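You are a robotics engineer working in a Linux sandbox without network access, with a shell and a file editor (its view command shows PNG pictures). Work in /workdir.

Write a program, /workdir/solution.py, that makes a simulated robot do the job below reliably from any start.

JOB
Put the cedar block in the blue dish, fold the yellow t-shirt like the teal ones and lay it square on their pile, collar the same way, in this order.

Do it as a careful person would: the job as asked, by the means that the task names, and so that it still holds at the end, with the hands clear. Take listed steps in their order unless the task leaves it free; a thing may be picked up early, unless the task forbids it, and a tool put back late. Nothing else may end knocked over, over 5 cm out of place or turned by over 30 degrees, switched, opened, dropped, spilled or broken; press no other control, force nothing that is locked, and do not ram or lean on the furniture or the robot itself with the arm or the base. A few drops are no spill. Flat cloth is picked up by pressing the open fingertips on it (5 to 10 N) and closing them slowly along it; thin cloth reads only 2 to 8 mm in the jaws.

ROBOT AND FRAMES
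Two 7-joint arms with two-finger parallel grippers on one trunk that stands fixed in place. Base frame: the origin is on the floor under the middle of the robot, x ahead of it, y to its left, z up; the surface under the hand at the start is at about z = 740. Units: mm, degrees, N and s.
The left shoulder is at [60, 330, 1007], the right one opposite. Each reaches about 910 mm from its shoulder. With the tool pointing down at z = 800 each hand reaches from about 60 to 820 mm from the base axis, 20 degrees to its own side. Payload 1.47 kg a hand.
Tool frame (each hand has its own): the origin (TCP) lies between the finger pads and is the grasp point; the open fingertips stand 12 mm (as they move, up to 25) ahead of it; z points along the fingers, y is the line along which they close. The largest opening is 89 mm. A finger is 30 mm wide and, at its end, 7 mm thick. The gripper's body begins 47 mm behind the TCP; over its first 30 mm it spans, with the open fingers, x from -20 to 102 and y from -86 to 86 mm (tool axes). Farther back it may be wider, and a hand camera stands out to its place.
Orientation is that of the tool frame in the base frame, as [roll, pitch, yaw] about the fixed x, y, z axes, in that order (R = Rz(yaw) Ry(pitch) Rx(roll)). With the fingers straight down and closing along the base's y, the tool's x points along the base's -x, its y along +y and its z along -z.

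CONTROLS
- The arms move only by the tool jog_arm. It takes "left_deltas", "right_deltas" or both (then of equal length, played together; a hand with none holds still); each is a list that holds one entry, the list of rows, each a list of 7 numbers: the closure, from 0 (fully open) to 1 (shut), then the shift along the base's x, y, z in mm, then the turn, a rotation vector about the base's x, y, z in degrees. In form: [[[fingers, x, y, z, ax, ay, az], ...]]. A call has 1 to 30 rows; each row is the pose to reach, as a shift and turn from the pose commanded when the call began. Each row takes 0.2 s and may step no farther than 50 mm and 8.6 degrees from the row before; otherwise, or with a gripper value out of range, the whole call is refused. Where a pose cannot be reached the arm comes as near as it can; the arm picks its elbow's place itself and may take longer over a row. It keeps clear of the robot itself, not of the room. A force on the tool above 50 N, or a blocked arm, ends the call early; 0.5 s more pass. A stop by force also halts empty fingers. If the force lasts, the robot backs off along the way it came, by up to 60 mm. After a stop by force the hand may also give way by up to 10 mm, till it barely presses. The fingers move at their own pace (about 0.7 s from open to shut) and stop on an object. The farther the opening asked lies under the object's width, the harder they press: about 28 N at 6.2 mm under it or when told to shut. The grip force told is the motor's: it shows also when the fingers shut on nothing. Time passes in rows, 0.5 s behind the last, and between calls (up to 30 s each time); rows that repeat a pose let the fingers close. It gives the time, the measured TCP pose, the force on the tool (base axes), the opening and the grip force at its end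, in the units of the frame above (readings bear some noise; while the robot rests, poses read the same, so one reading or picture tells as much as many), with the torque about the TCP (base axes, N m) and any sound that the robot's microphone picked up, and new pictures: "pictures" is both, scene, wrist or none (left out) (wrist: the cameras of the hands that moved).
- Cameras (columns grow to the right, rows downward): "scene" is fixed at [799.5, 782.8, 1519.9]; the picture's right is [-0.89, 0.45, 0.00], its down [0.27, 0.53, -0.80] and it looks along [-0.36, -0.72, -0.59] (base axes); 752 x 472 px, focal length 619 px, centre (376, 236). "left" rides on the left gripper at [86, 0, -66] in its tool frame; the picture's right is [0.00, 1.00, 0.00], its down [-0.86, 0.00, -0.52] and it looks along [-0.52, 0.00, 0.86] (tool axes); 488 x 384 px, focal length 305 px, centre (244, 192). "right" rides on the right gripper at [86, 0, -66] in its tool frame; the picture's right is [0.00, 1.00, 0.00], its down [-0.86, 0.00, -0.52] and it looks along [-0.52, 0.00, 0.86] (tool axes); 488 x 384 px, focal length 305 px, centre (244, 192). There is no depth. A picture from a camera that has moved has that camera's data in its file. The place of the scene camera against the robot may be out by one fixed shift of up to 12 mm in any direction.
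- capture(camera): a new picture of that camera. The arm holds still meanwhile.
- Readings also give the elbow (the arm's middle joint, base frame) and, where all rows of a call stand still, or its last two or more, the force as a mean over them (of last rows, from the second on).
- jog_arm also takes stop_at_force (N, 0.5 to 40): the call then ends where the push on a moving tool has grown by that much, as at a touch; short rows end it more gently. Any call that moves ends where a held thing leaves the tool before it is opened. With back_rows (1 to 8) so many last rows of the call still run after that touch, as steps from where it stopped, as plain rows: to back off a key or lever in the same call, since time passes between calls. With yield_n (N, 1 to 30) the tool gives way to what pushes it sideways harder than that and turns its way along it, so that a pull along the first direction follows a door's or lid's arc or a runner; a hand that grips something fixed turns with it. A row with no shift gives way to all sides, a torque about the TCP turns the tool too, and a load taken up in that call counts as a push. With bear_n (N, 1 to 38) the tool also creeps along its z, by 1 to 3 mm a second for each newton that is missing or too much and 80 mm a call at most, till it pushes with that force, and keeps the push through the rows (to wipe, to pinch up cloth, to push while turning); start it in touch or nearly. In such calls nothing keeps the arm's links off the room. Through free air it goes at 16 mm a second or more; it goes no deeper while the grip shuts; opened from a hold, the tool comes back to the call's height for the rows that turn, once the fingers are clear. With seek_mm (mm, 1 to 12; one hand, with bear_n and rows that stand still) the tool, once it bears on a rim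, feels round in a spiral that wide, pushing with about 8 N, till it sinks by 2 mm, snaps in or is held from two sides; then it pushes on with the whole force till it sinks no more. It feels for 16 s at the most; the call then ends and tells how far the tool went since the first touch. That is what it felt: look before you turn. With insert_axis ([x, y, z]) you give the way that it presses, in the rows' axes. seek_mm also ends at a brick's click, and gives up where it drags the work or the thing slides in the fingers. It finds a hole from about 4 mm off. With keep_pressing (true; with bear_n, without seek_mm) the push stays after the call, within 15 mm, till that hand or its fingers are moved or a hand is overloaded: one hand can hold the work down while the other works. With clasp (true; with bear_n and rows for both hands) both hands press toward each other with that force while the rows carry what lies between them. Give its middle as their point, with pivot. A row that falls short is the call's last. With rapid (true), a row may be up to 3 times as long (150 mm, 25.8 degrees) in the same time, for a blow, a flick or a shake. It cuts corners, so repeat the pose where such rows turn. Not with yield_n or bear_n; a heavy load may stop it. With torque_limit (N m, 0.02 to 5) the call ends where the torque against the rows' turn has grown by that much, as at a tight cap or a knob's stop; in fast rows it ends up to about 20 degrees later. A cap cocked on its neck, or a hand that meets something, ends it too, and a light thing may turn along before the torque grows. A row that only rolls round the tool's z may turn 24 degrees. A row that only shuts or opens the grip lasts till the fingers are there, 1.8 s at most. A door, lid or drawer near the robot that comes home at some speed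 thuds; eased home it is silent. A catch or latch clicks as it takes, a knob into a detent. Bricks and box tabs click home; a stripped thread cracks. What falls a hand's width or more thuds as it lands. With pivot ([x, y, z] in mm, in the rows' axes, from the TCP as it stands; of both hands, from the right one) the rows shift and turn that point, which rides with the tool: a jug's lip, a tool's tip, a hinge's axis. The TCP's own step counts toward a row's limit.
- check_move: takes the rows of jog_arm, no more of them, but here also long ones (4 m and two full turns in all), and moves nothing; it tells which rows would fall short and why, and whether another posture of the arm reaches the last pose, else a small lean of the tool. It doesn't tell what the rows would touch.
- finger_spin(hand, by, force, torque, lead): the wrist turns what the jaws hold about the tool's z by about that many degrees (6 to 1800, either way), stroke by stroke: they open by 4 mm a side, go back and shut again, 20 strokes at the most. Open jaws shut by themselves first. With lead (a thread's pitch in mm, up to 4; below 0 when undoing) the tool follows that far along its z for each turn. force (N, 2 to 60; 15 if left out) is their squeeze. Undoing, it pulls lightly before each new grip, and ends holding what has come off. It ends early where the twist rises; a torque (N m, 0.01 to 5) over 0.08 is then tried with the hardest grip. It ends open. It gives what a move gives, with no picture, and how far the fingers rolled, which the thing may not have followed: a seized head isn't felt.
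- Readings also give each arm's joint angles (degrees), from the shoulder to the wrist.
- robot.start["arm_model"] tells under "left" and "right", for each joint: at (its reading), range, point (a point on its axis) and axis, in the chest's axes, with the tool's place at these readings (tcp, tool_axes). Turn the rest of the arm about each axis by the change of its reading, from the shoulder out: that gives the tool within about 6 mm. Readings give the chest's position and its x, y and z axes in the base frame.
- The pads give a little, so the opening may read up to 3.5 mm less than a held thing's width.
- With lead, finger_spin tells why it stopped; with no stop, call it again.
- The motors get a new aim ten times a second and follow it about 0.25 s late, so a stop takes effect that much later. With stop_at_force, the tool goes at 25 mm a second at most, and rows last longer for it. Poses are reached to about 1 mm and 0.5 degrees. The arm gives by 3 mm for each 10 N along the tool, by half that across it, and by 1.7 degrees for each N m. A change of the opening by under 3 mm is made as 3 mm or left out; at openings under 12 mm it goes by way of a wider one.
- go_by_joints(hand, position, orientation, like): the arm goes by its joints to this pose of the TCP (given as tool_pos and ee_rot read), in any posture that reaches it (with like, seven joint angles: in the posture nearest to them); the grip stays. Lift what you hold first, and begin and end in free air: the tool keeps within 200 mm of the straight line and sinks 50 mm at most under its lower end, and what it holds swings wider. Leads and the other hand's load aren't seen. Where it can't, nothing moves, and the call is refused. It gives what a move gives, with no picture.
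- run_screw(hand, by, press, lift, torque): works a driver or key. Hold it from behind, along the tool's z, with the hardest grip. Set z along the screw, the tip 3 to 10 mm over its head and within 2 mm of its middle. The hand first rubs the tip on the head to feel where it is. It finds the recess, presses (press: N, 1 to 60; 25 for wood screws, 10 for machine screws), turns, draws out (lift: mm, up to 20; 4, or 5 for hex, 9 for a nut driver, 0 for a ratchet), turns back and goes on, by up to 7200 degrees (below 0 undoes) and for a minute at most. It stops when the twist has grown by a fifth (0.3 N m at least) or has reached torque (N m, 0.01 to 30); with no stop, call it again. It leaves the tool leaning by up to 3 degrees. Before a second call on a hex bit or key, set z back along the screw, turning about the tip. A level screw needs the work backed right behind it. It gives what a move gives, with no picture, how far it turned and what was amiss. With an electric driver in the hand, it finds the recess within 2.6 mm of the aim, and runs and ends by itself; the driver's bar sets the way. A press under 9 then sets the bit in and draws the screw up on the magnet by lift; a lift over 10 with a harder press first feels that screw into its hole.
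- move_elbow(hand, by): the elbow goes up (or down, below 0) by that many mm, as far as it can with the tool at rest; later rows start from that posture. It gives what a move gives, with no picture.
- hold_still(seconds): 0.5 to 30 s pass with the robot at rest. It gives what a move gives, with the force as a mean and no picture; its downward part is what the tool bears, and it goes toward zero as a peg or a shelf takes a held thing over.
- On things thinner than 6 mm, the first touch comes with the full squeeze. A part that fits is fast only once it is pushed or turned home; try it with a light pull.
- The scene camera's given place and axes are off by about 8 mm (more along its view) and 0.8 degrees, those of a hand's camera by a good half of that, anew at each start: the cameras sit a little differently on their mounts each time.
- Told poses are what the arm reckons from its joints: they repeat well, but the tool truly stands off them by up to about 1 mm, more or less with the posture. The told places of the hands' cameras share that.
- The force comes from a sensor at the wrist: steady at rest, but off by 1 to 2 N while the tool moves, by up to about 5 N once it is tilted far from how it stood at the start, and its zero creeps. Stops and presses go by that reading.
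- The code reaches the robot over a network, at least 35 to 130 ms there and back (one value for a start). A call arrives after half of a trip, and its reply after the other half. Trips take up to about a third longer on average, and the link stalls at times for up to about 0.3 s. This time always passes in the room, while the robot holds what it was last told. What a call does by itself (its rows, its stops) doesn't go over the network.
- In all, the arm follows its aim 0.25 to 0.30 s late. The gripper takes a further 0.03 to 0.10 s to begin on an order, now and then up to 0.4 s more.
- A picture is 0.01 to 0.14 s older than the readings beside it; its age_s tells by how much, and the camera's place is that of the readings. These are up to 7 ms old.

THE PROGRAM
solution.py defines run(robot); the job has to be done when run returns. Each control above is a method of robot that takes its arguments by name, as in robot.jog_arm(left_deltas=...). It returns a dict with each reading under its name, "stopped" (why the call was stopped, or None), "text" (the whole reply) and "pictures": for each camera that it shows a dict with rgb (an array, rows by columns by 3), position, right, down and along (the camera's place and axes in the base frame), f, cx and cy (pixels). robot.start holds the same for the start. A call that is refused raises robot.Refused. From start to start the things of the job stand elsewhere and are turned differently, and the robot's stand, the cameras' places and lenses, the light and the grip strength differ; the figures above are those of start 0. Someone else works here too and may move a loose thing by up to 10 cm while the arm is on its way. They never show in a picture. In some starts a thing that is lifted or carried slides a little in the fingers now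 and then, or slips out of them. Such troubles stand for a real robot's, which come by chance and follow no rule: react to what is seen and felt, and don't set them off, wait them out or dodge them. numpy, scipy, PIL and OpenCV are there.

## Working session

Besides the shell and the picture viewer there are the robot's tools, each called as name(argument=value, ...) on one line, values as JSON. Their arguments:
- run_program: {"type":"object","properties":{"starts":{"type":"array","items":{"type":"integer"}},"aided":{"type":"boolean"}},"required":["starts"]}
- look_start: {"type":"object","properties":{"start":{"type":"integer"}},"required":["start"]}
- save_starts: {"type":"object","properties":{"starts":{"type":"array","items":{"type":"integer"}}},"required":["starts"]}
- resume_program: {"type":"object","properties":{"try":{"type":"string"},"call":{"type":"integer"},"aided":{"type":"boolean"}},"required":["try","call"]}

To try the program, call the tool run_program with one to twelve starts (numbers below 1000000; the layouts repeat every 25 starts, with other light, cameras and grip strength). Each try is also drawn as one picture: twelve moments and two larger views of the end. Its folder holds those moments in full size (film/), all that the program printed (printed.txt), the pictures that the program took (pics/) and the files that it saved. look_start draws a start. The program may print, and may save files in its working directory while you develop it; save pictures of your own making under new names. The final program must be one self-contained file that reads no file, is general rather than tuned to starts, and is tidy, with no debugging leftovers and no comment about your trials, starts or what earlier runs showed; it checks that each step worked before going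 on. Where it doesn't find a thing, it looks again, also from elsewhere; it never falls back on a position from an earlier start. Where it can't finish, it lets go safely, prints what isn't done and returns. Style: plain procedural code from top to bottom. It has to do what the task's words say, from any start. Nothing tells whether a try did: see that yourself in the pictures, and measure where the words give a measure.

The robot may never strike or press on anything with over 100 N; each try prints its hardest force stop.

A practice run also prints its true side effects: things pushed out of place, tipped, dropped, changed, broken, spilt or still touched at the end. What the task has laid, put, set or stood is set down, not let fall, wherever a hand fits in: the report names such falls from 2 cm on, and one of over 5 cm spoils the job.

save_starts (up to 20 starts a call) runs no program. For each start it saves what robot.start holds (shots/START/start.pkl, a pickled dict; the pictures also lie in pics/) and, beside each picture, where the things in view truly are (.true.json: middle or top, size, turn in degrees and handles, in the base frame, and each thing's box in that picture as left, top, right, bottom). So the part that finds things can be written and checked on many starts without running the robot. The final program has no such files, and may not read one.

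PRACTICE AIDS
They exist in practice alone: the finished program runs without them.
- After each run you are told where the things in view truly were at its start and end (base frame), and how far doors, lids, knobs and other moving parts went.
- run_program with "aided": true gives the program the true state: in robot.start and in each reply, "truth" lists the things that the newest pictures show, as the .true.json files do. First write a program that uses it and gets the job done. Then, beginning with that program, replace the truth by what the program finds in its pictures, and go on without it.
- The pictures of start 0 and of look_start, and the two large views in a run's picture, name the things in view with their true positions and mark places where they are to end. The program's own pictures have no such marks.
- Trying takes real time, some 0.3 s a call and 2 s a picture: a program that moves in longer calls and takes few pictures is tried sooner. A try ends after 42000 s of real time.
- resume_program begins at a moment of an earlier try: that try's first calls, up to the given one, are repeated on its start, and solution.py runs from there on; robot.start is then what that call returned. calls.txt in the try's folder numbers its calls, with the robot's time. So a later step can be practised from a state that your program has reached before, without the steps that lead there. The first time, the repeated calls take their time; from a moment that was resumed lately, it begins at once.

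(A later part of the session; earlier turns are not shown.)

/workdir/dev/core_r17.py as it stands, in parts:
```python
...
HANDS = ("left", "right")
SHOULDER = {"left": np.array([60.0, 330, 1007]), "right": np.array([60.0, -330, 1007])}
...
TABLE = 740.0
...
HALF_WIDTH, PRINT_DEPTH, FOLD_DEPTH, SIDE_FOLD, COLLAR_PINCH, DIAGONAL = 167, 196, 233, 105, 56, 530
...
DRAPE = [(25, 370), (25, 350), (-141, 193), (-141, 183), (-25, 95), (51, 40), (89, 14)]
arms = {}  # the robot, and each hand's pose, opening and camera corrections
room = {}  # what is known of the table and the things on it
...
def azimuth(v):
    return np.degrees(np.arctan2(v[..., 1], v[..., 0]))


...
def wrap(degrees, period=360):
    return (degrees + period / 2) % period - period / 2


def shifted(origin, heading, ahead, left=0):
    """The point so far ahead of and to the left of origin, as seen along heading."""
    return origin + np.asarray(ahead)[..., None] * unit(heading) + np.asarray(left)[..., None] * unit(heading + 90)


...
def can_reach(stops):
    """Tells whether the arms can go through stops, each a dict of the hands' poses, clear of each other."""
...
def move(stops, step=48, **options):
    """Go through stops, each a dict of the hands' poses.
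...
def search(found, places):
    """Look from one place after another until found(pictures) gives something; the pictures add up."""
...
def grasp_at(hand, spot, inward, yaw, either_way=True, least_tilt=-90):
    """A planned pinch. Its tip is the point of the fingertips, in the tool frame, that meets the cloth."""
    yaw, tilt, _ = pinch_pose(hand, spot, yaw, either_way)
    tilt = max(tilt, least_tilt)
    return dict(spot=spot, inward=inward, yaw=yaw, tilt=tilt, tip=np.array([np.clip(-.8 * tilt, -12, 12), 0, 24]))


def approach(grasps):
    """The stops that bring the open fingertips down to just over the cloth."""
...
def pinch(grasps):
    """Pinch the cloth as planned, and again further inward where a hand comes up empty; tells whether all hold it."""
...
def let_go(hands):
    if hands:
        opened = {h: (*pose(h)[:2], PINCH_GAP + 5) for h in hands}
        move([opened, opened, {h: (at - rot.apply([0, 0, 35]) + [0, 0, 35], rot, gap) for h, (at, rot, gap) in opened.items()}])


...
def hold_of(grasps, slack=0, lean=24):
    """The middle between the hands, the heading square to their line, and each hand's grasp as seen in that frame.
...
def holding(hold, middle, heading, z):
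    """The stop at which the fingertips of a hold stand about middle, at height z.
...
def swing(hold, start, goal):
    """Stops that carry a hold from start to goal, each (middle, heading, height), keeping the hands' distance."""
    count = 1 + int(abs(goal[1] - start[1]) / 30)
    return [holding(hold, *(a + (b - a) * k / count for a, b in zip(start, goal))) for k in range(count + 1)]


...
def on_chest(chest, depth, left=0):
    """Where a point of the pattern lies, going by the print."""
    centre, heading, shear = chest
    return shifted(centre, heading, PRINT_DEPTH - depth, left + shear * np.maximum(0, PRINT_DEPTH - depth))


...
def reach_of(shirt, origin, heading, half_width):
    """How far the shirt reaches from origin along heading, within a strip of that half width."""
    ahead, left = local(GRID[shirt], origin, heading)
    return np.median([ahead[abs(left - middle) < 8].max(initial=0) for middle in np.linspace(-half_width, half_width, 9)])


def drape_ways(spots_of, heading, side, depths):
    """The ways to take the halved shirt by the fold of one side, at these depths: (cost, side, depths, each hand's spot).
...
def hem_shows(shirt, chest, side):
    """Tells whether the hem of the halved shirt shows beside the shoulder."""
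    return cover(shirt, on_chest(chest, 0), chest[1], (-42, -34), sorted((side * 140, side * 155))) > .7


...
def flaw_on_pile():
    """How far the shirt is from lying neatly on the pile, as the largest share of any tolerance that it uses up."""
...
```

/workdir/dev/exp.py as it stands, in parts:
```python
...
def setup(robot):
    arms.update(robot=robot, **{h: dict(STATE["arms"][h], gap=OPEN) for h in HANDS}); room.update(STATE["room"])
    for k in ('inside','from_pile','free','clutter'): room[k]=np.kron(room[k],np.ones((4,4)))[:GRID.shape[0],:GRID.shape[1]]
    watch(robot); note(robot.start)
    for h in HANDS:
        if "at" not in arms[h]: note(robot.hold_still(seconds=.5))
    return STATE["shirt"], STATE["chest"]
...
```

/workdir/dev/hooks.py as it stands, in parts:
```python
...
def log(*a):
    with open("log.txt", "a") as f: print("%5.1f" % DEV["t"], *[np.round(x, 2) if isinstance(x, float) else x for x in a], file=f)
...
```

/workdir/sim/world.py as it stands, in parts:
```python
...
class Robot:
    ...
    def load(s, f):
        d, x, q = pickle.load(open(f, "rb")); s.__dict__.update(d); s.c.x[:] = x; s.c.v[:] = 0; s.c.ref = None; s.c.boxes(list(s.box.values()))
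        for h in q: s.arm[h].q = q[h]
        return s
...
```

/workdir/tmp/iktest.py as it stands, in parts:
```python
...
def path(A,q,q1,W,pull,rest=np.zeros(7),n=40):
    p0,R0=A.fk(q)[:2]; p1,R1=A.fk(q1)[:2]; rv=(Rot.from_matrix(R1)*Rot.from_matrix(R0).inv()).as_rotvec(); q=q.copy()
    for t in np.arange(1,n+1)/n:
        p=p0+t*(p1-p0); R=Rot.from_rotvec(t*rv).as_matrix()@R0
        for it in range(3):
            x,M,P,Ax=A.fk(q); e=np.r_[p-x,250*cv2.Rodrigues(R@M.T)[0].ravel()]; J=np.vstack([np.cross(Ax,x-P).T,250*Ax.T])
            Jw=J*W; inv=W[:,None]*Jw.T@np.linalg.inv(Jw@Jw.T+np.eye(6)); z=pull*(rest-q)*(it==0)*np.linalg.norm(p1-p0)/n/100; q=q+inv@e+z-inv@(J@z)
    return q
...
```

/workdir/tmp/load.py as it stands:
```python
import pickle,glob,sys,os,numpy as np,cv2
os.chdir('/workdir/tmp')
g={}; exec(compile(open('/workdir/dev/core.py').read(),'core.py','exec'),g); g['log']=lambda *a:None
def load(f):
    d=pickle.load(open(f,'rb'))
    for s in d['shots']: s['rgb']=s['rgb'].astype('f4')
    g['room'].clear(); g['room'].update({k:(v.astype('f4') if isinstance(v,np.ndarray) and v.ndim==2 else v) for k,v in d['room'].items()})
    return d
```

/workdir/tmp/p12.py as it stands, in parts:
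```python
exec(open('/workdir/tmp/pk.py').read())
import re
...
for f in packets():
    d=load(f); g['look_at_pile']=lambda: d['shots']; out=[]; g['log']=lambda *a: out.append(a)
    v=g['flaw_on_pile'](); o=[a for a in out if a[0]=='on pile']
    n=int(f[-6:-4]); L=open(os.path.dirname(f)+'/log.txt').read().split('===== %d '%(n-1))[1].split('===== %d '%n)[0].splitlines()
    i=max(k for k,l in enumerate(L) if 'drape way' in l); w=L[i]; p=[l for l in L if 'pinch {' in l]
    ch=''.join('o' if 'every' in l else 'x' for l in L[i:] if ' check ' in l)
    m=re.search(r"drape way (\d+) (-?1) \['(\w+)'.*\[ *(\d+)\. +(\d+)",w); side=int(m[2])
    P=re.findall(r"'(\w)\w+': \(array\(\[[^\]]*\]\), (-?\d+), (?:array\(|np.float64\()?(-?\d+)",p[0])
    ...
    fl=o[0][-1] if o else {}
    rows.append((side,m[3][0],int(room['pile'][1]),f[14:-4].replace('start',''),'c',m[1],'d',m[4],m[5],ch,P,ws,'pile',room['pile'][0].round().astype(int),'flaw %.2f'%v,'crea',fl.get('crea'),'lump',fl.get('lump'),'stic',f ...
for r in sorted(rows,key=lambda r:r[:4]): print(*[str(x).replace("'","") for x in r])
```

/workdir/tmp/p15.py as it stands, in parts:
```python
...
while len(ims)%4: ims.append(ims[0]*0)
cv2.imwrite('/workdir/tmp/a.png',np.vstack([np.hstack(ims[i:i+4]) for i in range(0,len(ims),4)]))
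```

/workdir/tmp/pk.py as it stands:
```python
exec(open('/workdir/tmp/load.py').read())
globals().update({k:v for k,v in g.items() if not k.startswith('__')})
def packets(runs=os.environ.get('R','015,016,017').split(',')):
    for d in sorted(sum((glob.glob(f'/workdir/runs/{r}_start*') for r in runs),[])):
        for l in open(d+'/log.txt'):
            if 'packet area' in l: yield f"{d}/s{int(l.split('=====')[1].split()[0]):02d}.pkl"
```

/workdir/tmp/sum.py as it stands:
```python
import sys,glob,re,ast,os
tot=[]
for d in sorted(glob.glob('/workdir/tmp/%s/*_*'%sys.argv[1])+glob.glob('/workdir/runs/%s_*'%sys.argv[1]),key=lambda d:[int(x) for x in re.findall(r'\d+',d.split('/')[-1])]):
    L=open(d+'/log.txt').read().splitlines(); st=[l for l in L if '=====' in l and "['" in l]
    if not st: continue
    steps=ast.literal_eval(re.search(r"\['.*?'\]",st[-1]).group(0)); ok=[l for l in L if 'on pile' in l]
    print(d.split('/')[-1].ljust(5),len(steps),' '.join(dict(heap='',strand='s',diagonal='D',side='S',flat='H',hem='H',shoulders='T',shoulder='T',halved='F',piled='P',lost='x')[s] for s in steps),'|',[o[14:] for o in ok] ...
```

```bash
cd /workdir && cat > dev/x2.py <<'E'
def run(robot):
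    shirt, chest = setup(robot)
    heading = chest[1]
    fold = PRINT_DEPTH + reach_of(shirt, chest[0], heading + 180, 90)
    print([(round(w[0]), w[1], list(w[3])[0], hem_shows(shirt, chest, s)) for s in (1, -1) for w in drape_ways(lambda *p: on_chest(chest, *p), heading, s, (56, fold - 20))])
    cost, side, depths, spots = drape_ways(lambda *p: on_chest(chest, *p), heading, O["side"], (O.get("d", 56), fold - 20))[O.get("order", 1)]
    centre, pile_heading = room["pile"]
    (first, second), inward = spots, heading - 90 * side
    grasps = {first: grasp_at(first, spots[first], inward, heading, False)}
    grasps[second] = grasp_at(second, spots[second], inward, heading, False, min(24 + max(0, grasps[first]["tilt"]), 50))
    sag = (depths[0] - COLLAR_PINCH) / 2 + 1 + 2 * side * np.sign(SHOULDER[first][1])
    ahead = fold / 2 - np.mean(depths) + sag
    def stops(lean):
        middle, held_heading, hold = hold_of(grasps, -O.get("stretch", 2), lean)
        for h, t, y in zip(spots, O.get("tilt", (0, 0)), O.get("yaw", (0, 0))): hold[h]["tilt"] += t; hold[h]["yaw"] += y
        turned = held_heading + wrap(pile_heading - azimuth(spots[first] - spots[second]))
        way = [(shifted(centre, pile_heading, ahead, side * offset), turned, room["pile_top"] + height) for offset, height in DRAPE]
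        ups = O.get("up", [0] * 7)
        return ([holding(hold, shifted(middle, inward, 15), held_heading, TABLE + 170)] + swing(hold, (shifted(middle, inward, 45), held_heading, TABLE + 390), way[0]),
                [holding(hold, m, t, {first: z + u * .7, second: z - u * .3}) for (m, t, z), u in zip(way, ups)])
    leans = [lean for lean in (0, 9, 18, 26) if can_reach(approach(grasps) + sum(stops(lean), []))][:2]
    print(O, leans)
    pinch(grasps)
    lift, drape = stops(O.get("lean", leans[-1]))
    r = move(lift + drape[:1] * 4, pictures="both")
    for c, p in r["pictures"].items(): cv2.imwrite("x0_%s.png" % c, p["rgb"][..., ::-1])
    print([arms[h]["width"] for h in HANDS])
    move(drape[1:], step=36)
    let_go(HANDS)
    flaw_on_pile()
    print([l for l in open("log.txt") if "on pile" in l][-1])
E
cat > dev/x.sh <<'E'
(echo "O = dict($1)"; cat /workdir/dev/x2.py) > /workdir/tmp/x.py
python3 /workdir/dev/exp.py ${2:-/workdir/runs/016_start110/s07.pkl} /workdir/tmp/x.py
E
cat > tmp/xs.py <<'E'
import cv2,numpy as np,sys,glob
T=[]
for r in sys.argv[1:]:
    d=glob.glob('/workdir/runs/%s_start*'%r)[0]
    a=cv2.imread(sorted(glob.glob(d+'/v*.png'))[-1]); a=cv2.resize(a,None,fx=1.3,fy=1.3,interpolation=cv2.INTER_CUBIC); cv2.putText(a,r,(400,20),0,.7,(0,0,255),2)
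    s=cv2.imread(d+'/x0_scene.png')[15:215,370:560]; s=cv2.resize(s,(408,a.shape[0]),interpolation=cv2.INTER_CUBIC)
    w=cv2.resize(cv2.imread(d+'/x0_right.png'),(545,a.shape[0]))
    T.append(np.hstack([a,s,w]))
cv2.imwrite('/workdir/tmp/a.png',np.vstack(T))
E
bash dev/x.sh 'side=1, up=[26,26,6,0,0,0,0], stretch=4'
```

```text
113022
```

resume_program(try="016_start110", call=85)

```text
start 110: the program ran to its end; ended at 265 s after 14 calls; force stops 0; side effects: none; picture: runs/019_start110/film.png
truly, at the start (base frame, mm): cedar block middle [567.0, 83.0, 791.0], turned -101.0 degrees; blue dish top [515.0, 319.0, 744.0], turned 101.0 degrees; yellow t-shirt middle [729.0, -373.0, 775.0], its own corners (two of the hem, then the upper outer ends) [[718.0, -293.0, 742.0], [750.0, -364.0, 741.0], [635.0, -409.0, 741.0], [789.0, -300.0, 743.0]], the middle of its top edge [695.0, -474.0, 742.0], 17% lying open; folded teal t-shirt middle [561.0, 83.0, 771.0], turned -112.0 degrees; folded teal t-shirt middle [571.0, 86.0, 750.0], turned -114.0 degrees; blue dish middle [515.0, 319.0, 749.0], turned -169.0 degrees
truly, at the end (base frame, mm): cedar block middle [516.0, 317.0, 754.0], turned -170.0 degrees; blue dish top [515.0, 319.0, 744.0], turned 101.0 degrees; yellow t-shirt middle [555.0, 93.0, 794.0], its own corners (two of the hem, then the upper outer ends) [[675.0, 82.0, 787.0], [632.0, -12.0, 783.0], [575.0, 81.0, 786.0], [554.0, 89.0, 800.0]], the middle of its top edge [671.0, 61.0, 786.0], 29% lying open; folded green shorts middle [499.0, -728.0, 748.0], turned -91.0 degrees; blue dish middle [515.0, 319.0, 749.0], turned -169.0 degrees; folded teal t-shirt middle [561.0, 87.0, 771.0], turned -116.0 degrees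; folded teal t-shirt middle [571.0, 86.0, 750.0], turned -114.0 degrees
[(21, 1, 'left', np.True_), (15, 1, 'right', np.True_), (47, -1, 'left', np.True_), (16, -1, 'right', np.True_)]
{'side': 1, 'up': [26, 26, 6, 0, 0, 0, 0], 'stretch': 4} [9, 18]
[6.4, 6.4]
264.7 on pile off [-4.  5.  5. 14.] out [9. 3. 7. 4.] [-78.  -6.   4.] {'turn': 0.35, 'coll': 0.07, 'edge': 0.62, 'size': 0.98, 'stic': 0.47, 'gaps': 0.15, 'pile': 0.0, 'lump': 0.75, 'crea': 0.27}
```

```bash
cd /workdir && python3 tmp/xs.py 019 && python3 -c "
import cv2,numpy as np
a=cv2.imread('/workdir/tmp/a.png'); b=cv2.resize(cv2.imread('/workdir/runs/016_start110/v08.png'),None,fx=1.3,fy=1.3,interpolation=cv2.INTER_CUBIC)
cv2.imwrite('/workdir/tmp/a.png',np.hstack([b,a]))"
```

```text
(no output)
```

View /workdir/tmp/a.png

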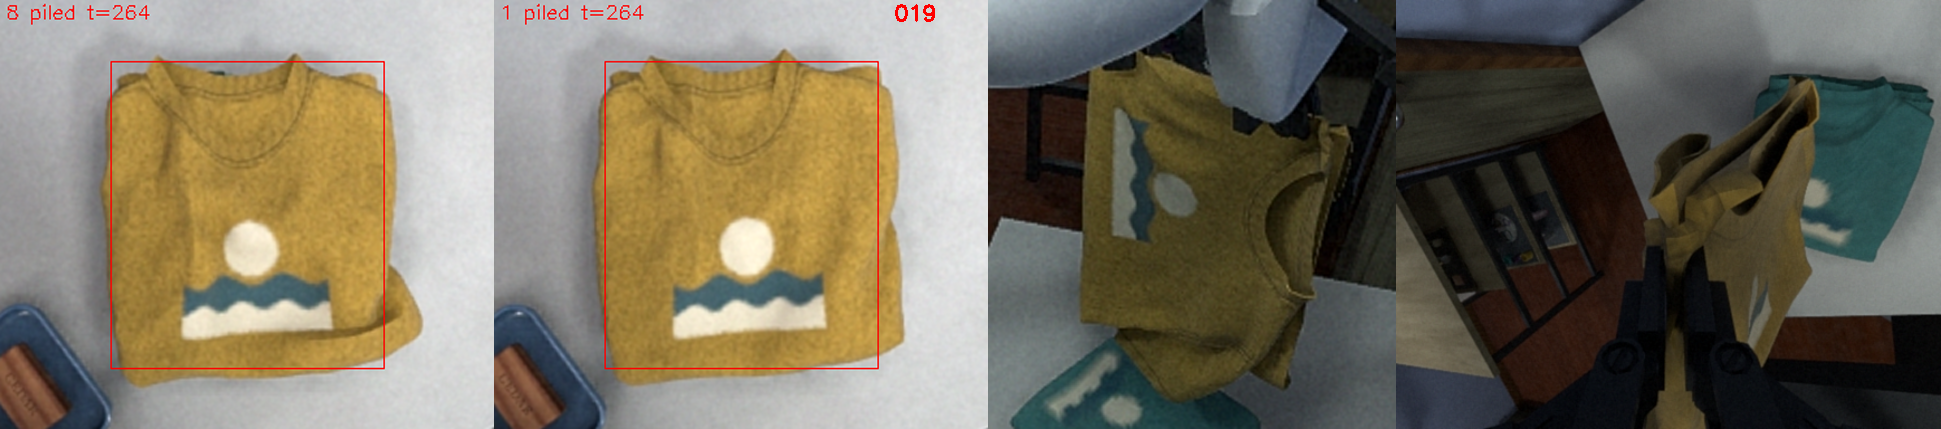

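```bash
cd /workdir && cat > tmp/p16.py <<'E'
exec(open('/workdir/tmp/pk.py').read())
import re
g['packet']=lambda s:None
rows=[]
for f in packets():
    d=load(f); g['look_at_pile']=lambda: d['shots']; out=[]; g['log']=lambda *a: out.append(a)
    v=g['flaw_on_pile'](); o=[a for a in out if a[0]=='on pile']
    if not o: continue
    n=int(f[-6:-4]); L=open(os.path.dirname(f)+'/log.txt').read().split('===== %d '%(n-1))[1].split('===== %d '%n)[0].splitlines()
    w=[l for l in L if 'drape way' in l][-1]
    m=re.search(r"drape way (\d+) (-?1) \['(\w+)'.*\[ *(\d+)\. +(\d+)",w); side=int(m[2]); off=o[0][2]
    held,far=(off[1],off[3]) if side==1 else (off[3],off[1])
    rows.append((side,m[3][0],f[14:-4].replace('start',''),'d',m[4],m[5],'front',off[0],'back',off[2],'held',held,'far',far,'W',held+far,'print',o[0][5]*[1,side,side],'flaw %.2f'%v))
for r in sorted(rows,key=lambda r:r[:3]): print(*r)
E
R=016,017 python3 tmp/p16.py; bash dev/x.sh 'side=-1, up=[26,26,6,0,0,0,0], stretch=4'
```

```text
-1 r 016_101/s10 d 74 238 front 6.0 back 18.0 held -0.0 far 7.0 W 7.0 print [-54.  -8.  -2.] flaw 1.99
-1 r 016_101/s23 d 56 226 front 7.0 back -4.0 held -5.0 far 17.0 W 12.0 print [-68.  -2.  -1.] flaw 0.75
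-1 r 016_104/s12 d 74 220 front 12.0 back -8.0 held 9.0 far 1.0 W 10.0 print [-63. -15.   5.] flaw 1.18
-1 r 016_104/s28 d 74 221 front 17.0 back -6.0 held 5.0 far 5.0 W 10.0 print [-65.  -6.  -5.] flaw 0.79
-1 r 016_107/s07 d 74 221 front 2.0 back -2.0 held 1.0 far -9.0 W -8.0 print [-63.  -6.  -5.] flaw 0.50
-1 r 016_108/s07 d 74 219 front 13.0 back -18.0 held 3.0 far 4.0 W 7.0 print [-54.  -7.   0.] flaw 0.82
-1 r 017_120/s08 d 56 219 front 8.0 back -6.0 held -2.0 far 6.0 W 4.0 print [-70.  -8.   1.] flaw 0.49
-1 r 017_121/s06 d 56 215 front 2.0 back -5.0 held -2.0 far 16.0 W 14.0 print [-71.  -3.   2.] flaw 0.74
-1 r 017_123/s20 d 74 229 front 5.0 back 0.0 held 3.0 far 17.0 W 20.0 print [-63.  -4.  -4.] flaw 1.07
1 l 016_103/s06 d 56 209 front -5.0 back -2.0 held -1.0 far -4.0 W -5.0 print [-81.  -3.   1.] flaw 0.38
1 l 016_106/s07 d 56 226 front 10.0 back -8.0 held -4.0 far -4.0 W -8.0 print [-60.  -8.   5.] flaw 0.82
1 l 016_106/s23 d 56 220 front 11.0 back -8.0 held -1.0 far -16.0 W -17.0 print [-66.  -5.   1.] flaw 0.89
1 l 016_111/s13 d 56 218 front -2.0 back 7.0 held 11.0 far -1.0 W 10.0 print [-79.  -8.  -3.] flaw 0.97
1 r 016_100/s14 d 56 231 front -2.0 back 5.0 held -2.0 far -20.0 W -22.0 print [-67.  -5.   3.] flaw 1.17
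1 r 016_100/s24 d 56 216 front -7.0 back -0.0 held 3.0 far 8.0 W 11.0 print [-79.   2.   5.] flaw 0.68
1 r 016_105/s12 d 56 210 front 7.0 back -8.0 held -0.0 far 3.0 W 3.0 print [-76.  -3.   4.] flaw 0.90
1 r 016_109/s07 d 56 220 front -3.0 back 2.0 held -4.0 far -10.0 W -14.0 print [-71.  -5.  -1.] flaw 0.83
1 r 016_109/s15 d 56 227 front 3.0 back 7.0 held -6.0 far 14.0 W 8.0 print [-61.  -9.   4.] flaw 0.68
1 r 016_110/s08 d 56 221 front -6.0 back 6.0 held 2.0 far 7.0 W 9.0 print [-79.  -6.   3.] flaw 1.27
1 r 016_110/s16 d 56 214 front 4.0 back 1.0 held -1.0 far 11.0 W 10.0 print [-80.  -1.   7.] flaw 0.72
1 r 017_112/s15 d 56 208 front -28.0 back 27.0 held 2.0 far -11.0 W -9.0 print [-88.  -6.  -5.] flaw 1.29
1 r 017_112/s22 d 56 216 front -5.0 back -3.0 held -7.0 far 11.0 W 4.0 print [-77.  -3.   2.] flaw 1.88
1 r 017_112/s30 d 74 222 front -7.0 back 4.0 held 7.0 far -1.0 W 6.0 print [-67.   4.   1.] flaw 2.08
1 r 017_112/s44 d 74 222 front -7.0 back -8.0 held -0.0 far 1.0 W 1.0 print [-74.  -4.  -7.] flaw 1.28
1 r 017_113/s08 d 56 222 front -9.0 back 3.0 held 8.0 far -12.0 W -4.0 print [-75.   9.   3.] flaw 1.61
1 r 017_113/s27 d 56 225 front 0.0 back -6.0 held 0.0 far -13.0 W -13.0 print [-63.   1.   2.] flaw 0.91
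1 r 017_114/s21 d 56 216 front 8.0 back -10.0 held 10.0 far 15.0 W 25.0 print [-64.  -9.   7.] flaw 1.33
1 r 017_114/s28 d 56 223 front 1.0 back -1.0 held -1.0 far 5.0 W 4.0 print [-65.  -5.   6.] flaw 1.47
1 r 017_114/s35 d 56 215 front 9.0 back -6.0 held 2.0 far -6.0 W -4.0 print [-73.  -4.   2.] flaw 0.64
1 r 017_115/s07 d 56 231 front 1.0 back 6.0 held -0.0 far -4.0 W -4.0 print [-66.  -2.   6.] flaw 0.65
1 r 017_116/s07 d 56 217 front -14.0 back 16.0 held 9.0 far 5.0 W 14.0 print [-81.   5.  -3.] flaw 1.57
1 r 017_116/s41 d 56 228 front -18.0 back 15.0 held 4.0 far 4.0 W 8.0 print [-90.   8.  -8.] flaw 0.83
1 r 017_117/s08 d 74 226 front -4.0 back -4.0 held 3.0 far -8.0 W -5.0 print [-68.  -4.  -0.] flaw 0.58
1 r 017_118/s07 d 56 221 front 11.0 back -4.0 held -0.0 far 1.0 W 1.0 print [-70.  -3.   5.] flaw 0.91
1 r 017_118/s22 d 56 222 front 8.0 back 2.0 held 2.0 far -8.0 W -6.0 print [-72.  -3.   1.] flaw 0.83
1 r 017_119/s07 d 56 221 front 5.0 back 2.0 held 4.0 far -1.0 W 3.0 print [-76.   3.   0.] flaw 0.57
1 r 017_123/s07 d 56 223 front -6.0 back 7.0 held 2.0 far 1.0 W 3.0 print [-81.  -2.  -2.] flaw 0.87
1 r 017_123/s27 d 56 227 front -4.0 back 10.0 held 36.0 far 2.0 W 38.0 print [-71.   1.  -2.] flaw 1.96
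1 r 017_123/s39 d 74 223 front 6.0 back -4.0 held 6.0 far -4.0 W 2.0 print [-65.   9.   0.] flaw 1.14
1 r 017_127/s11 d 56 217 front 4.0 back -8.0 held -2.0 far 9.0 W 7.0 print [-64.  -6.   6.] flaw 0.83
113023
```

resume_program(try="016_start110", call=85)

```text
start 110: the program ran to its end; ended at 265 s after 14 calls; force stops 0; side effects: none; picture: runs/020_start110/film.png
truly, at the start (base frame, mm): cedar block middle [567.0, 83.0, 791.0], turned -101.0 degrees; blue dish top [515.0, 319.0, 744.0], turned 101.0 degrees; yellow t-shirt middle [729.0, -373.0, 775.0], its own corners (two of the hem, then the upper outer ends) [[718.0, -293.0, 742.0], [750.0, -364.0, 741.0], [635.0, -409.0, 741.0], [789.0, -300.0, 743.0]], the middle of its top edge [695.0, -474.0, 742.0], 17% lying open; folded teal t-shirt middle [561.0, 83.0, 771.0], turned -112.0 degrees; folded teal t-shirt middle [571.0, 86.0, 750.0], turned -114.0 degrees; blue dish middle [515.0, 319.0, 749.0], turned -169.0 degrees
truly, at the end (base frame, mm): cedar block middle [516.0, 317.0, 754.0], turned -170.0 degrees; blue dish top [515.0, 319.0, 744.0], turned 101.0 degrees; yellow t-shirt middle [563.0, 96.0, 793.0], its own corners (two of the hem, then the upper outer ends) [[669.0, 64.0, 792.0], [634.0, -17.0, 783.0], [573.0, 93.0, 792.0], [605.0, 83.0, 782.0]], the middle of its top edge [675.0, 50.0, 795.0], 30% lying open; folded green shorts middle [499.0, -728.0, 748.0], turned -91.0 degrees; blue dish middle [515.0, 319.0, 749.0], turned -169.0 degrees; folded teal t-shirt middle [561.0, 87.0, 771.0], turned -116.0 degrees; folded teal t-shirt middle [571.0, 86.0, 750.0], turned -114.0 degrees
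[(21, 1, 'left', np.True_), (15, 1, 'right', np.True_), (47, -1, 'left', np.True_), (16, -1, 'right', np.True_)]
{'side': -1, 'up': [26, 26, 6, 0, 0, 0, 0], 'stretch': 4} [18, 26]
[3.8, 6.1]
265.3 on pile off [ 4. 13.  5. 10.] out [7. 2. 1. 2.] [-78.   4.  -1.] {'turn': 0.07, 'coll': 0.2, 'edge': 0.58, 'size': 1.2, 'stic': 0.34, 'gaps': 0.3, 'pile': 0.0, 'lump': 0.64, 'crea': 0.61}
```

```bash
cd /workdir && python3 tmp/xs.py 019 020; ls sim; cat sim/sweep.sh
```

```text
cloth.py
go.py
gsec.py
jit.py
sweep.sh
t1.py
t2.py
t3.py
t4.py
world.py
#!/bin/bash
# sweep.sh TAG "opts" k...
T=$1; O=$2; shift 2; cd /workdir/sim; rm -f ../tmp/$T.txt
printf '%s\n' "$@" | OMP_NUM_THREADS=1 OPENBLAS_NUM_THREADS=1 xargs -P 2 -I{} sh -c "timeout 900 python3 go.py $T {} $O >> ../tmp/$T.txt 2>&1"
echo done >> ../tmp/$T.txt
```

View /workdir/tmp/a.png

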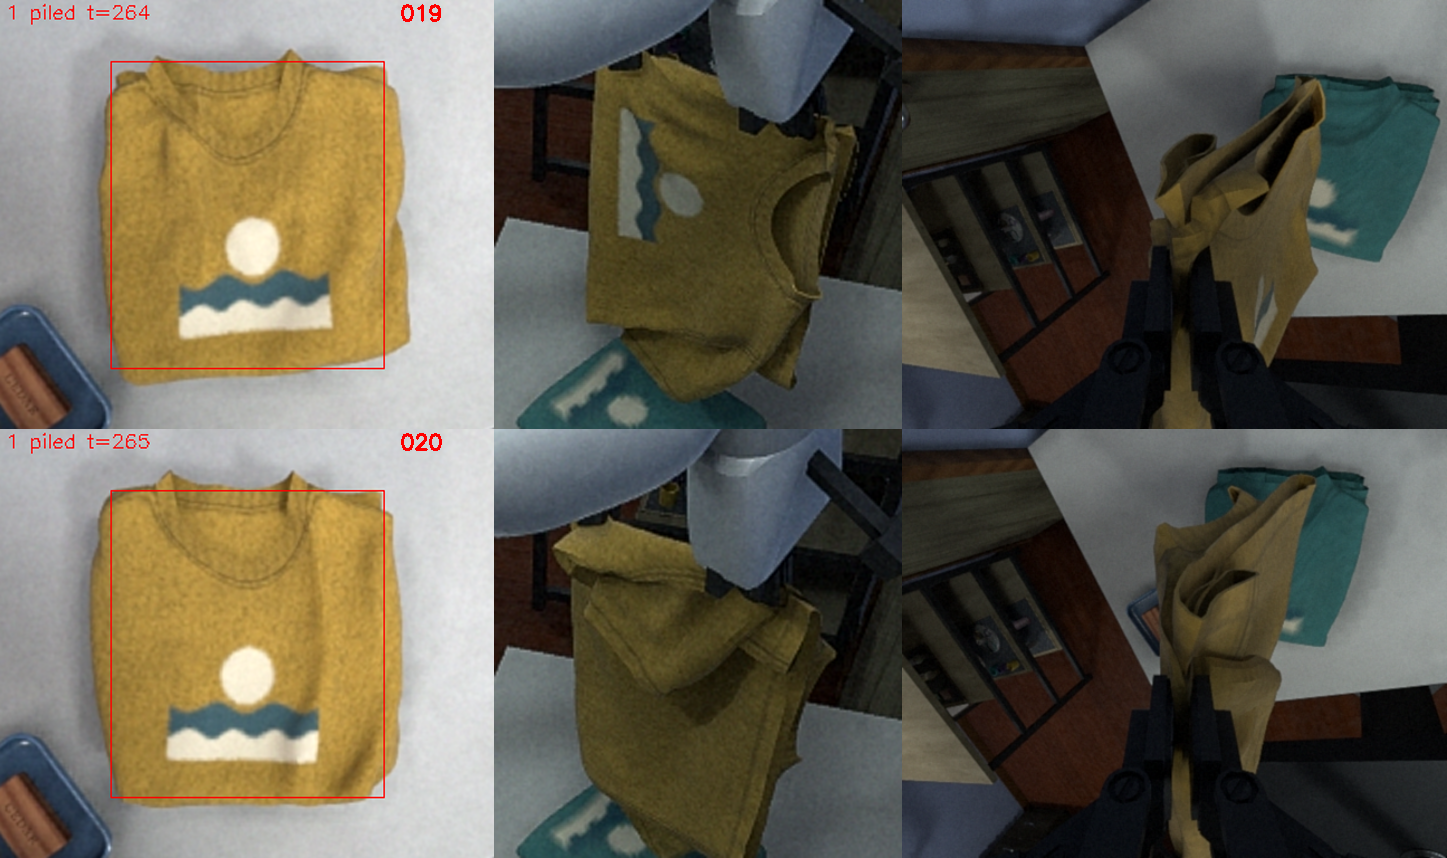

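```bash
cd /workdir && python3 tmp/sum.py 017 | cut -c1-400; sed -i 's/way = \[(shifted(centre, pile_heading, ahead, side \* offset), turned, room\["pile_top"\] + height) for offset, height in DRAPE\]/way = [(shifted(centre, pile_heading, ahead, side * (offset + O.get("shift", 0) * (height > 150))), turned, room["pile_top"] + height) for offset, height in O.get("drape", DRAPE)]/' dev/x2.py && grep -c shift\" dev/x2.py; bash dev/x.sh 'side=1, up=[26,26,6,0,0,0,0], stretch=4, shift=16'
```

```text
017_start112 40  s s D T F F s D s s D H F P s s D T F P s s s D T F P s s s D s s D T s D T F | ["off [-28.   2.  27. -11.] out [16.  2. 14. 18.] [-88.  -6.  -5.] {'turn': 0.42, 'coll': 0.23, 'edge': 1.29, 'size': 0.45, 'stic': 1.23, 'gaps': 0.59, 'pile': 0.56, 'lump': 0.79, 'crea': 1.25}", "off [-5. -7. -3. 11.] out [2. 1. 8. 9.] [-77.  -3.   2.] {'turn': 0.18, 'coll': 0.26, 'edge': 0.49, 'size'
017_start113 25  s s D T H F P s s s D T F F s D T F F s D T T F | ["off [ -9.   8.   3. -12.] out [10.  6.  4.  8.] [-75.   9.   3.] {'turn': 0.23, 'coll': 0.93, 'edge': 0.56, 'size': 0.31, 'stic': 0.53, 'gaps': 0.3, 'pile': 0.4, 'lump': 0.87, 'crea': 1.62}", "off [  0.   0.  -6. -13.] out [14.  2.  8.  3.] [-63.   1.   2.] {'turn': 0.19, 'coll': 0.23, 'edge': 0.6, 'size': 0.67, 'stic': 0.72, 'ga
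017_start114 31  s s D T H F P s s D s s D s D T H F P s s D T F P s s D H F | ["off [  8.  10. -10.  15.] out [ 6.  3.  6. 10.] [-64.  -9.   7.] {'turn': 0.61, 'coll': 0.16, 'edge': 0.68, 'size': 1.33, 'stic': 0.67, 'gaps': 0.74, 'pile': 0.56, 'lump': 0.87, 'crea': 0.52}", "off [ 1. -1. -1.  5.] out [ 9.  6.  8. 22.] [-65.  -5.   6.] {'turn': 0.5, 'coll': 0.06, 'edge': 0.23, 'size': 0.22, 'stic':
017_start115 6  s s D T F | ["off [ 1. -0.  6. -4.] out [13.  6.  3.  3.] [-66.  -2.   6.] {'turn': 0.47, 'coll': 0.16, 'edge': 0.27, 'size': 0.39, 'stic': 0.65, 'gaps': 0.0, 'pile': 0.0, 'lump': 0.57, 'crea': 0.26}"] []
017_start116 39  s D H H F P s s D s s s D s s s D s s s D T s D s s D s s s D H H H s D T F | ["off [-14.   9.  16.   5.] out [11. 13. 24.  6.] [-81.   5.  -3.] {'turn': 0.29, 'coll': 0.12, 'edge': 0.73, 'size': 0.71, 'stic': 1.57, 'gaps': 0.0, 'pile': 0.0, 'lump': 0.91, 'crea': 0.0}", " off [-18.   4.  15.   4.] out [10.  2.  8.  3.] [-90.   8.  -8.] {'turn': 0.63, 'coll': 0.54, 'edge': 0.8, 'si
017_start117 7  s s D T T F | ["off [-4.  3. -4. -8.] out [6. 3. 9. 1.] [-68.  -4.  -0.] {'turn': 0.01, 'coll': 0.06, 'edge': 0.38, 'size': 0.42, 'stic': 0.58, 'gaps': 0.0, 'pile': 0.0, 'lump': 0.53, 'crea': 0.07}"] []
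017_start118 19  s s D T F P s s D T T F P s s D T F | ["off [11. -0. -4.  1.] out [7. 6. 5. 2.] [-70.  -3.   5.] {'turn': 0.45, 'coll': 0.11, 'edge': 0.5, 'size': 0.36, 'stic': 0.39, 'gaps': 0.0, 'pile': 0.0, 'lump': 0.91, 'crea': 0.23}", "off [ 8.  2.  2. -8.] out [8. 2. 8. 3.] [-72.  -3.   1.] {'turn': 0.09, 'coll': 0.32, 'edge': 0.37, 'size': 0.5, 'stic': 0.51, 'gaps': 0.0, 'pile': 0.0, 'lump'
017_start119 6  s D H T F | ["off [ 5.  4.  2. -1.] out [6. 2. 2. 1.] [-76.   3.   0.] {'turn': 0.02, 'coll': 0.03, 'edge': 0.22, 'size': 0.36, 'stic': 0.3, 'gaps': 0.0, 'pile': 0.0, 'lump': 0.57, 'crea': 0.05}"] []
017_start120 7  s s D H H F | ["off [ 8.  6. -6. -2.] out [9. 1. 4. 2.] [-70.   8.  -1.] {'turn': 0.07, 'coll': 0.03, 'edge': 0.35, 'size': 0.21, 'stic': 0.44, 'gaps': 0.0, 'pile': 0.0, 'lump': 0.49, 'crea': 0.01}"] []
017_start121 5  s D T F | ["off [ 2. 16. -5. -2.] out [9. 2. 1. 1.] [-71.   3.  -2.] {'turn': 0.21, 'coll': 0.44, 'edge': 0.72, 'size': 0.74, 'stic': 0.47, 'gaps': 0.0, 'pile': 0.0, 'lump': 0.38, 'crea': 0.01}"] []
017_start123 35  s s D T F P s s s s s D s D T F F P s s D T F P s D s D s D s D T F | ["off [-6.  2.  7.  1.] out [12.  2. 12.  9.] [-81.  -2.  -2.] {'turn': 0.14, 'coll': 0.03, 'edge': 0.31, 'size': 0.12, 'stic': 0.78, 'gaps': 0.0, 'pile': 0.0, 'lump': 0.87, 'crea': 0.42}", "off [ 5. 17.  0.  3.] out [8. 3. 9. 3.] [-63.   4.   4.] {'turn': 0.32, 'coll': 0.05, 'edge': 0.79, 'size': 1.07, 'stic': 
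017_start127 10  s s D H s D T H F | ["off [ 4. -2. -8.  9.] out [11.  8. 13.  4.] [-64.  -6.   6.] {'turn': 0.5, 'coll': 0.45, 'edge': 0.4, 'size': 0.36, 'stic': 0.83, 'gaps': 0.3, 'pile': 0.0, 'lump': 0.72, 'crea': 0.09}"] []
1
113087
```

resume_program(try="016_start110", call=85)

```text
start 110: the program ran to its end; ended at 272 s after 14 calls; force stops 0; side effects: none; picture: runs/021_start110/film.png
truly, at the start (base frame, mm): cedar block middle [567.0, 83.0, 791.0], turned -101.0 degrees; blue dish top [515.0, 319.0, 744.0], turned 101.0 degrees; yellow t-shirt middle [729.0, -373.0, 775.0], its own corners (two of the hem, then the upper outer ends) [[718.0, -293.0, 742.0], [750.0, -364.0, 741.0], [635.0, -409.0, 741.0], [789.0, -300.0, 743.0]], the middle of its top edge [695.0, -474.0, 742.0], 17% lying open; folded teal t-shirt middle [561.0, 83.0, 771.0], turned -112.0 degrees; folded teal t-shirt middle [571.0, 86.0, 750.0], turned -114.0 degrees; blue dish middle [515.0, 319.0, 749.0], turned -169.0 degrees
truly, at the end (base frame, mm): cedar block middle [516.0, 317.0, 754.0], turned -170.0 degrees; blue dish top [515.0, 319.0, 744.0], turned 101.0 degrees; yellow t-shirt middle [556.0, 98.0, 796.0], its own corners (two of the hem, then the upper outer ends) [[670.0, 82.0, 786.0], [642.0, 8.0, 783.0], [583.0, 98.0, 784.0], [561.0, 107.0, 807.0]], the middle of its top edge [669.0, 58.0, 786.0], 28% lying open; folded green shorts middle [499.0, -728.0, 748.0], turned -91.0 degrees; blue dish middle [515.0, 319.0, 749.0], turned -169.0 degrees; folded teal t-shirt middle [561.0, 87.0, 771.0], turned -116.0 degrees; folded teal t-shirt middle [571.0, 86.0, 750.0], turned -114.0 degrees
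[(21, 1, 'left', np.True_), (15, 1, 'right', np.True_), (47, -1, 'left', np.True_), (16, -1, 'right', np.True_)]
{'side': 1, 'up': [26, 26, 6, 0, 0, 0, 0], 'stretch': 4, 'shift': 16} [9, 18]
[5.1, 8.0]
272.2 on pile off [-2.  5.  9.  1.] out [9. 2. 2. 2.] [-76.  -8.   3.] {'turn': 0.24, 'coll': 0.32, 'edge': 0.41, 'size': 0.36, 'stic': 0.45, 'gaps': 0.3, 'pile': 0.0, 'lump': 0.75, 'crea': 0.25}
```

```bash
cd /workdir && python3 tmp/xs.py 019 021; cat runs/021_start110/calls.txt | tail -15; cut -c1-220 runs/021_start110/log.txt
```

```text
85 239.3 s go_by_joints
86 239.4 s check_move
87 239.4 s check_move
88 239.5 s check_move
89 239.6 s check_move
90 242.3 s jog_arm
91 249.9 s jog_arm
92 254.9 s jog_arm
93 259.4 s jog_arm
94 262.0 s jog_arm
95 263.8 s jog_arm
96 265.9 s go_by_joints
97 268.3 s go_by_joints
98 269.9 s jog_arm
99 272.2 s jog_arm
239.3       | l [568, 93, 1040] w89.0 f[-1, 0, 0] q[-1, 9, 28, 98, -5, 64, 3] r [619, -379, 1040] w89.0 f[0, 0, 0] q[0, 8, -6, 98, 1, 64, -1]  W4
239.3 check 13 left hand would fall short: row 5 (row 5: the arm would meet the other arm; short by 104.0 mm and 0.0 degrees; another posture of the arm reaches the last pose)
239.3 check 13 every row is in reach
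239.3 check 13 every row is in reach
239.3 check 13 every row is in reach
239.3 pinch {'right': (array([ 511., -150.]), 2, array(0.)), 'left': (array([ 345., -155.]), 0, 24)}
242.3       | l [345, -156, 772] w40.0 f[0, 0, 2] q[41, 34, 27, 112, -60, 43, 110] r [511, -149, 769] w40.3 f[0, 0, 2] q[12, 22, 10, 125, -7, 34, 25]  W34
249.9       | l [347, -155, 771] w6.1 f[-1, 0, 6] q[41, 34, 26, 112, -60, 42, 110] r [511, -150, 770] w9.0 f[0, 0, 6] q[12, 22, 10, 125, -7, 33, 25]  W369
254.9       | l [491, 179, 1167] w5.1 f[0, -1, -1] q[21, -19, -10, 112, 19, 68, -17] r [630, 88, 1188] w8.0 f[-1, 0, 0] q[25, 33, 17, 48, -2, 72, 62]  W543
259.4       | l [513, 220, 822] w5.1 f[-1, -2, 1] q[24, 8, -14, 139, 63, 27, -70] r [658, 134, 820] w5.8 f[-1, 0, 2] q[30, 60, 12, 56, -3, 51, 62]  W689
262.0       | l [505, 235, 888] w45.1 f[-1, -1, 0] q[22, -4, -17, 142, 44, 32, -55] r [653, 126, 888] w44.8 f[0, 0, 0] q[29, 53, 12, 57, -2, 57, 62]  W757
263.8       | l [504, 235, 959] w45.1 f[-1, -1, 0] q[20, -13, -15, 138, 32, 41, -42] r [653, 126, 960] w44.8 f[0, 0, 0] q[30, 50, 12, 50, -2, 65, 63]  W762
265.9       | l [504, 236, 959] w45.1 f[-1, -1, 0] q[20, -13, -15, 138, 32, 41, -42] r [567, -568, 1040] w44.8 f[0, 0, 0] q[-21, 8, -5, 98, 1, 64, -1]  W768
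268.3       | l [568, 94, 1040] w45.1 f[-1, 0, 0] q[2, 8, 24, 98, -4, 64, 2] r [569, -567, 1040] w44.8 f[0, 0, 0] q[-21, 8, -5, 98, 1, 64, -1]  W776
269.9       | l [499, 120, 1129] w89.0 f[-1, 0, 0] q[2, -23, 19, 124, 13, 47, -10] r [568, -566, 1040] w44.8 f[0, 0, 0] q[-21, 8, -5, 98, 1, 64, -1]  W781
272.2       | l [512, 280, 1129] w89.0 f[-1, 0, 0] q[0, -26, 1, 126, 16, 52, -32] r [568, -566, 1040] w44.8 f[-1, 0, 0] q[-21, 8, -5, 98, 1, 64, -1]  W790
272.2 print [490. 116.] 156.6 sun [array([-53.,   1.])] band [ 26. 118.] None
272.2 on pile off [-2.  5.  9.  1.] out [9. 2. 2. 2.] [-76.  -8.   3.] {'turn': 0.24, 'coll': 0.32, 'edge': 0.41, 'size': 0.36, 'stic': 0.45, 'gaps': 0.3, 'pile': 0.0, 'lump': 0.75, 'crea': 0.25}
272.2 ===== 1 packet area []
```

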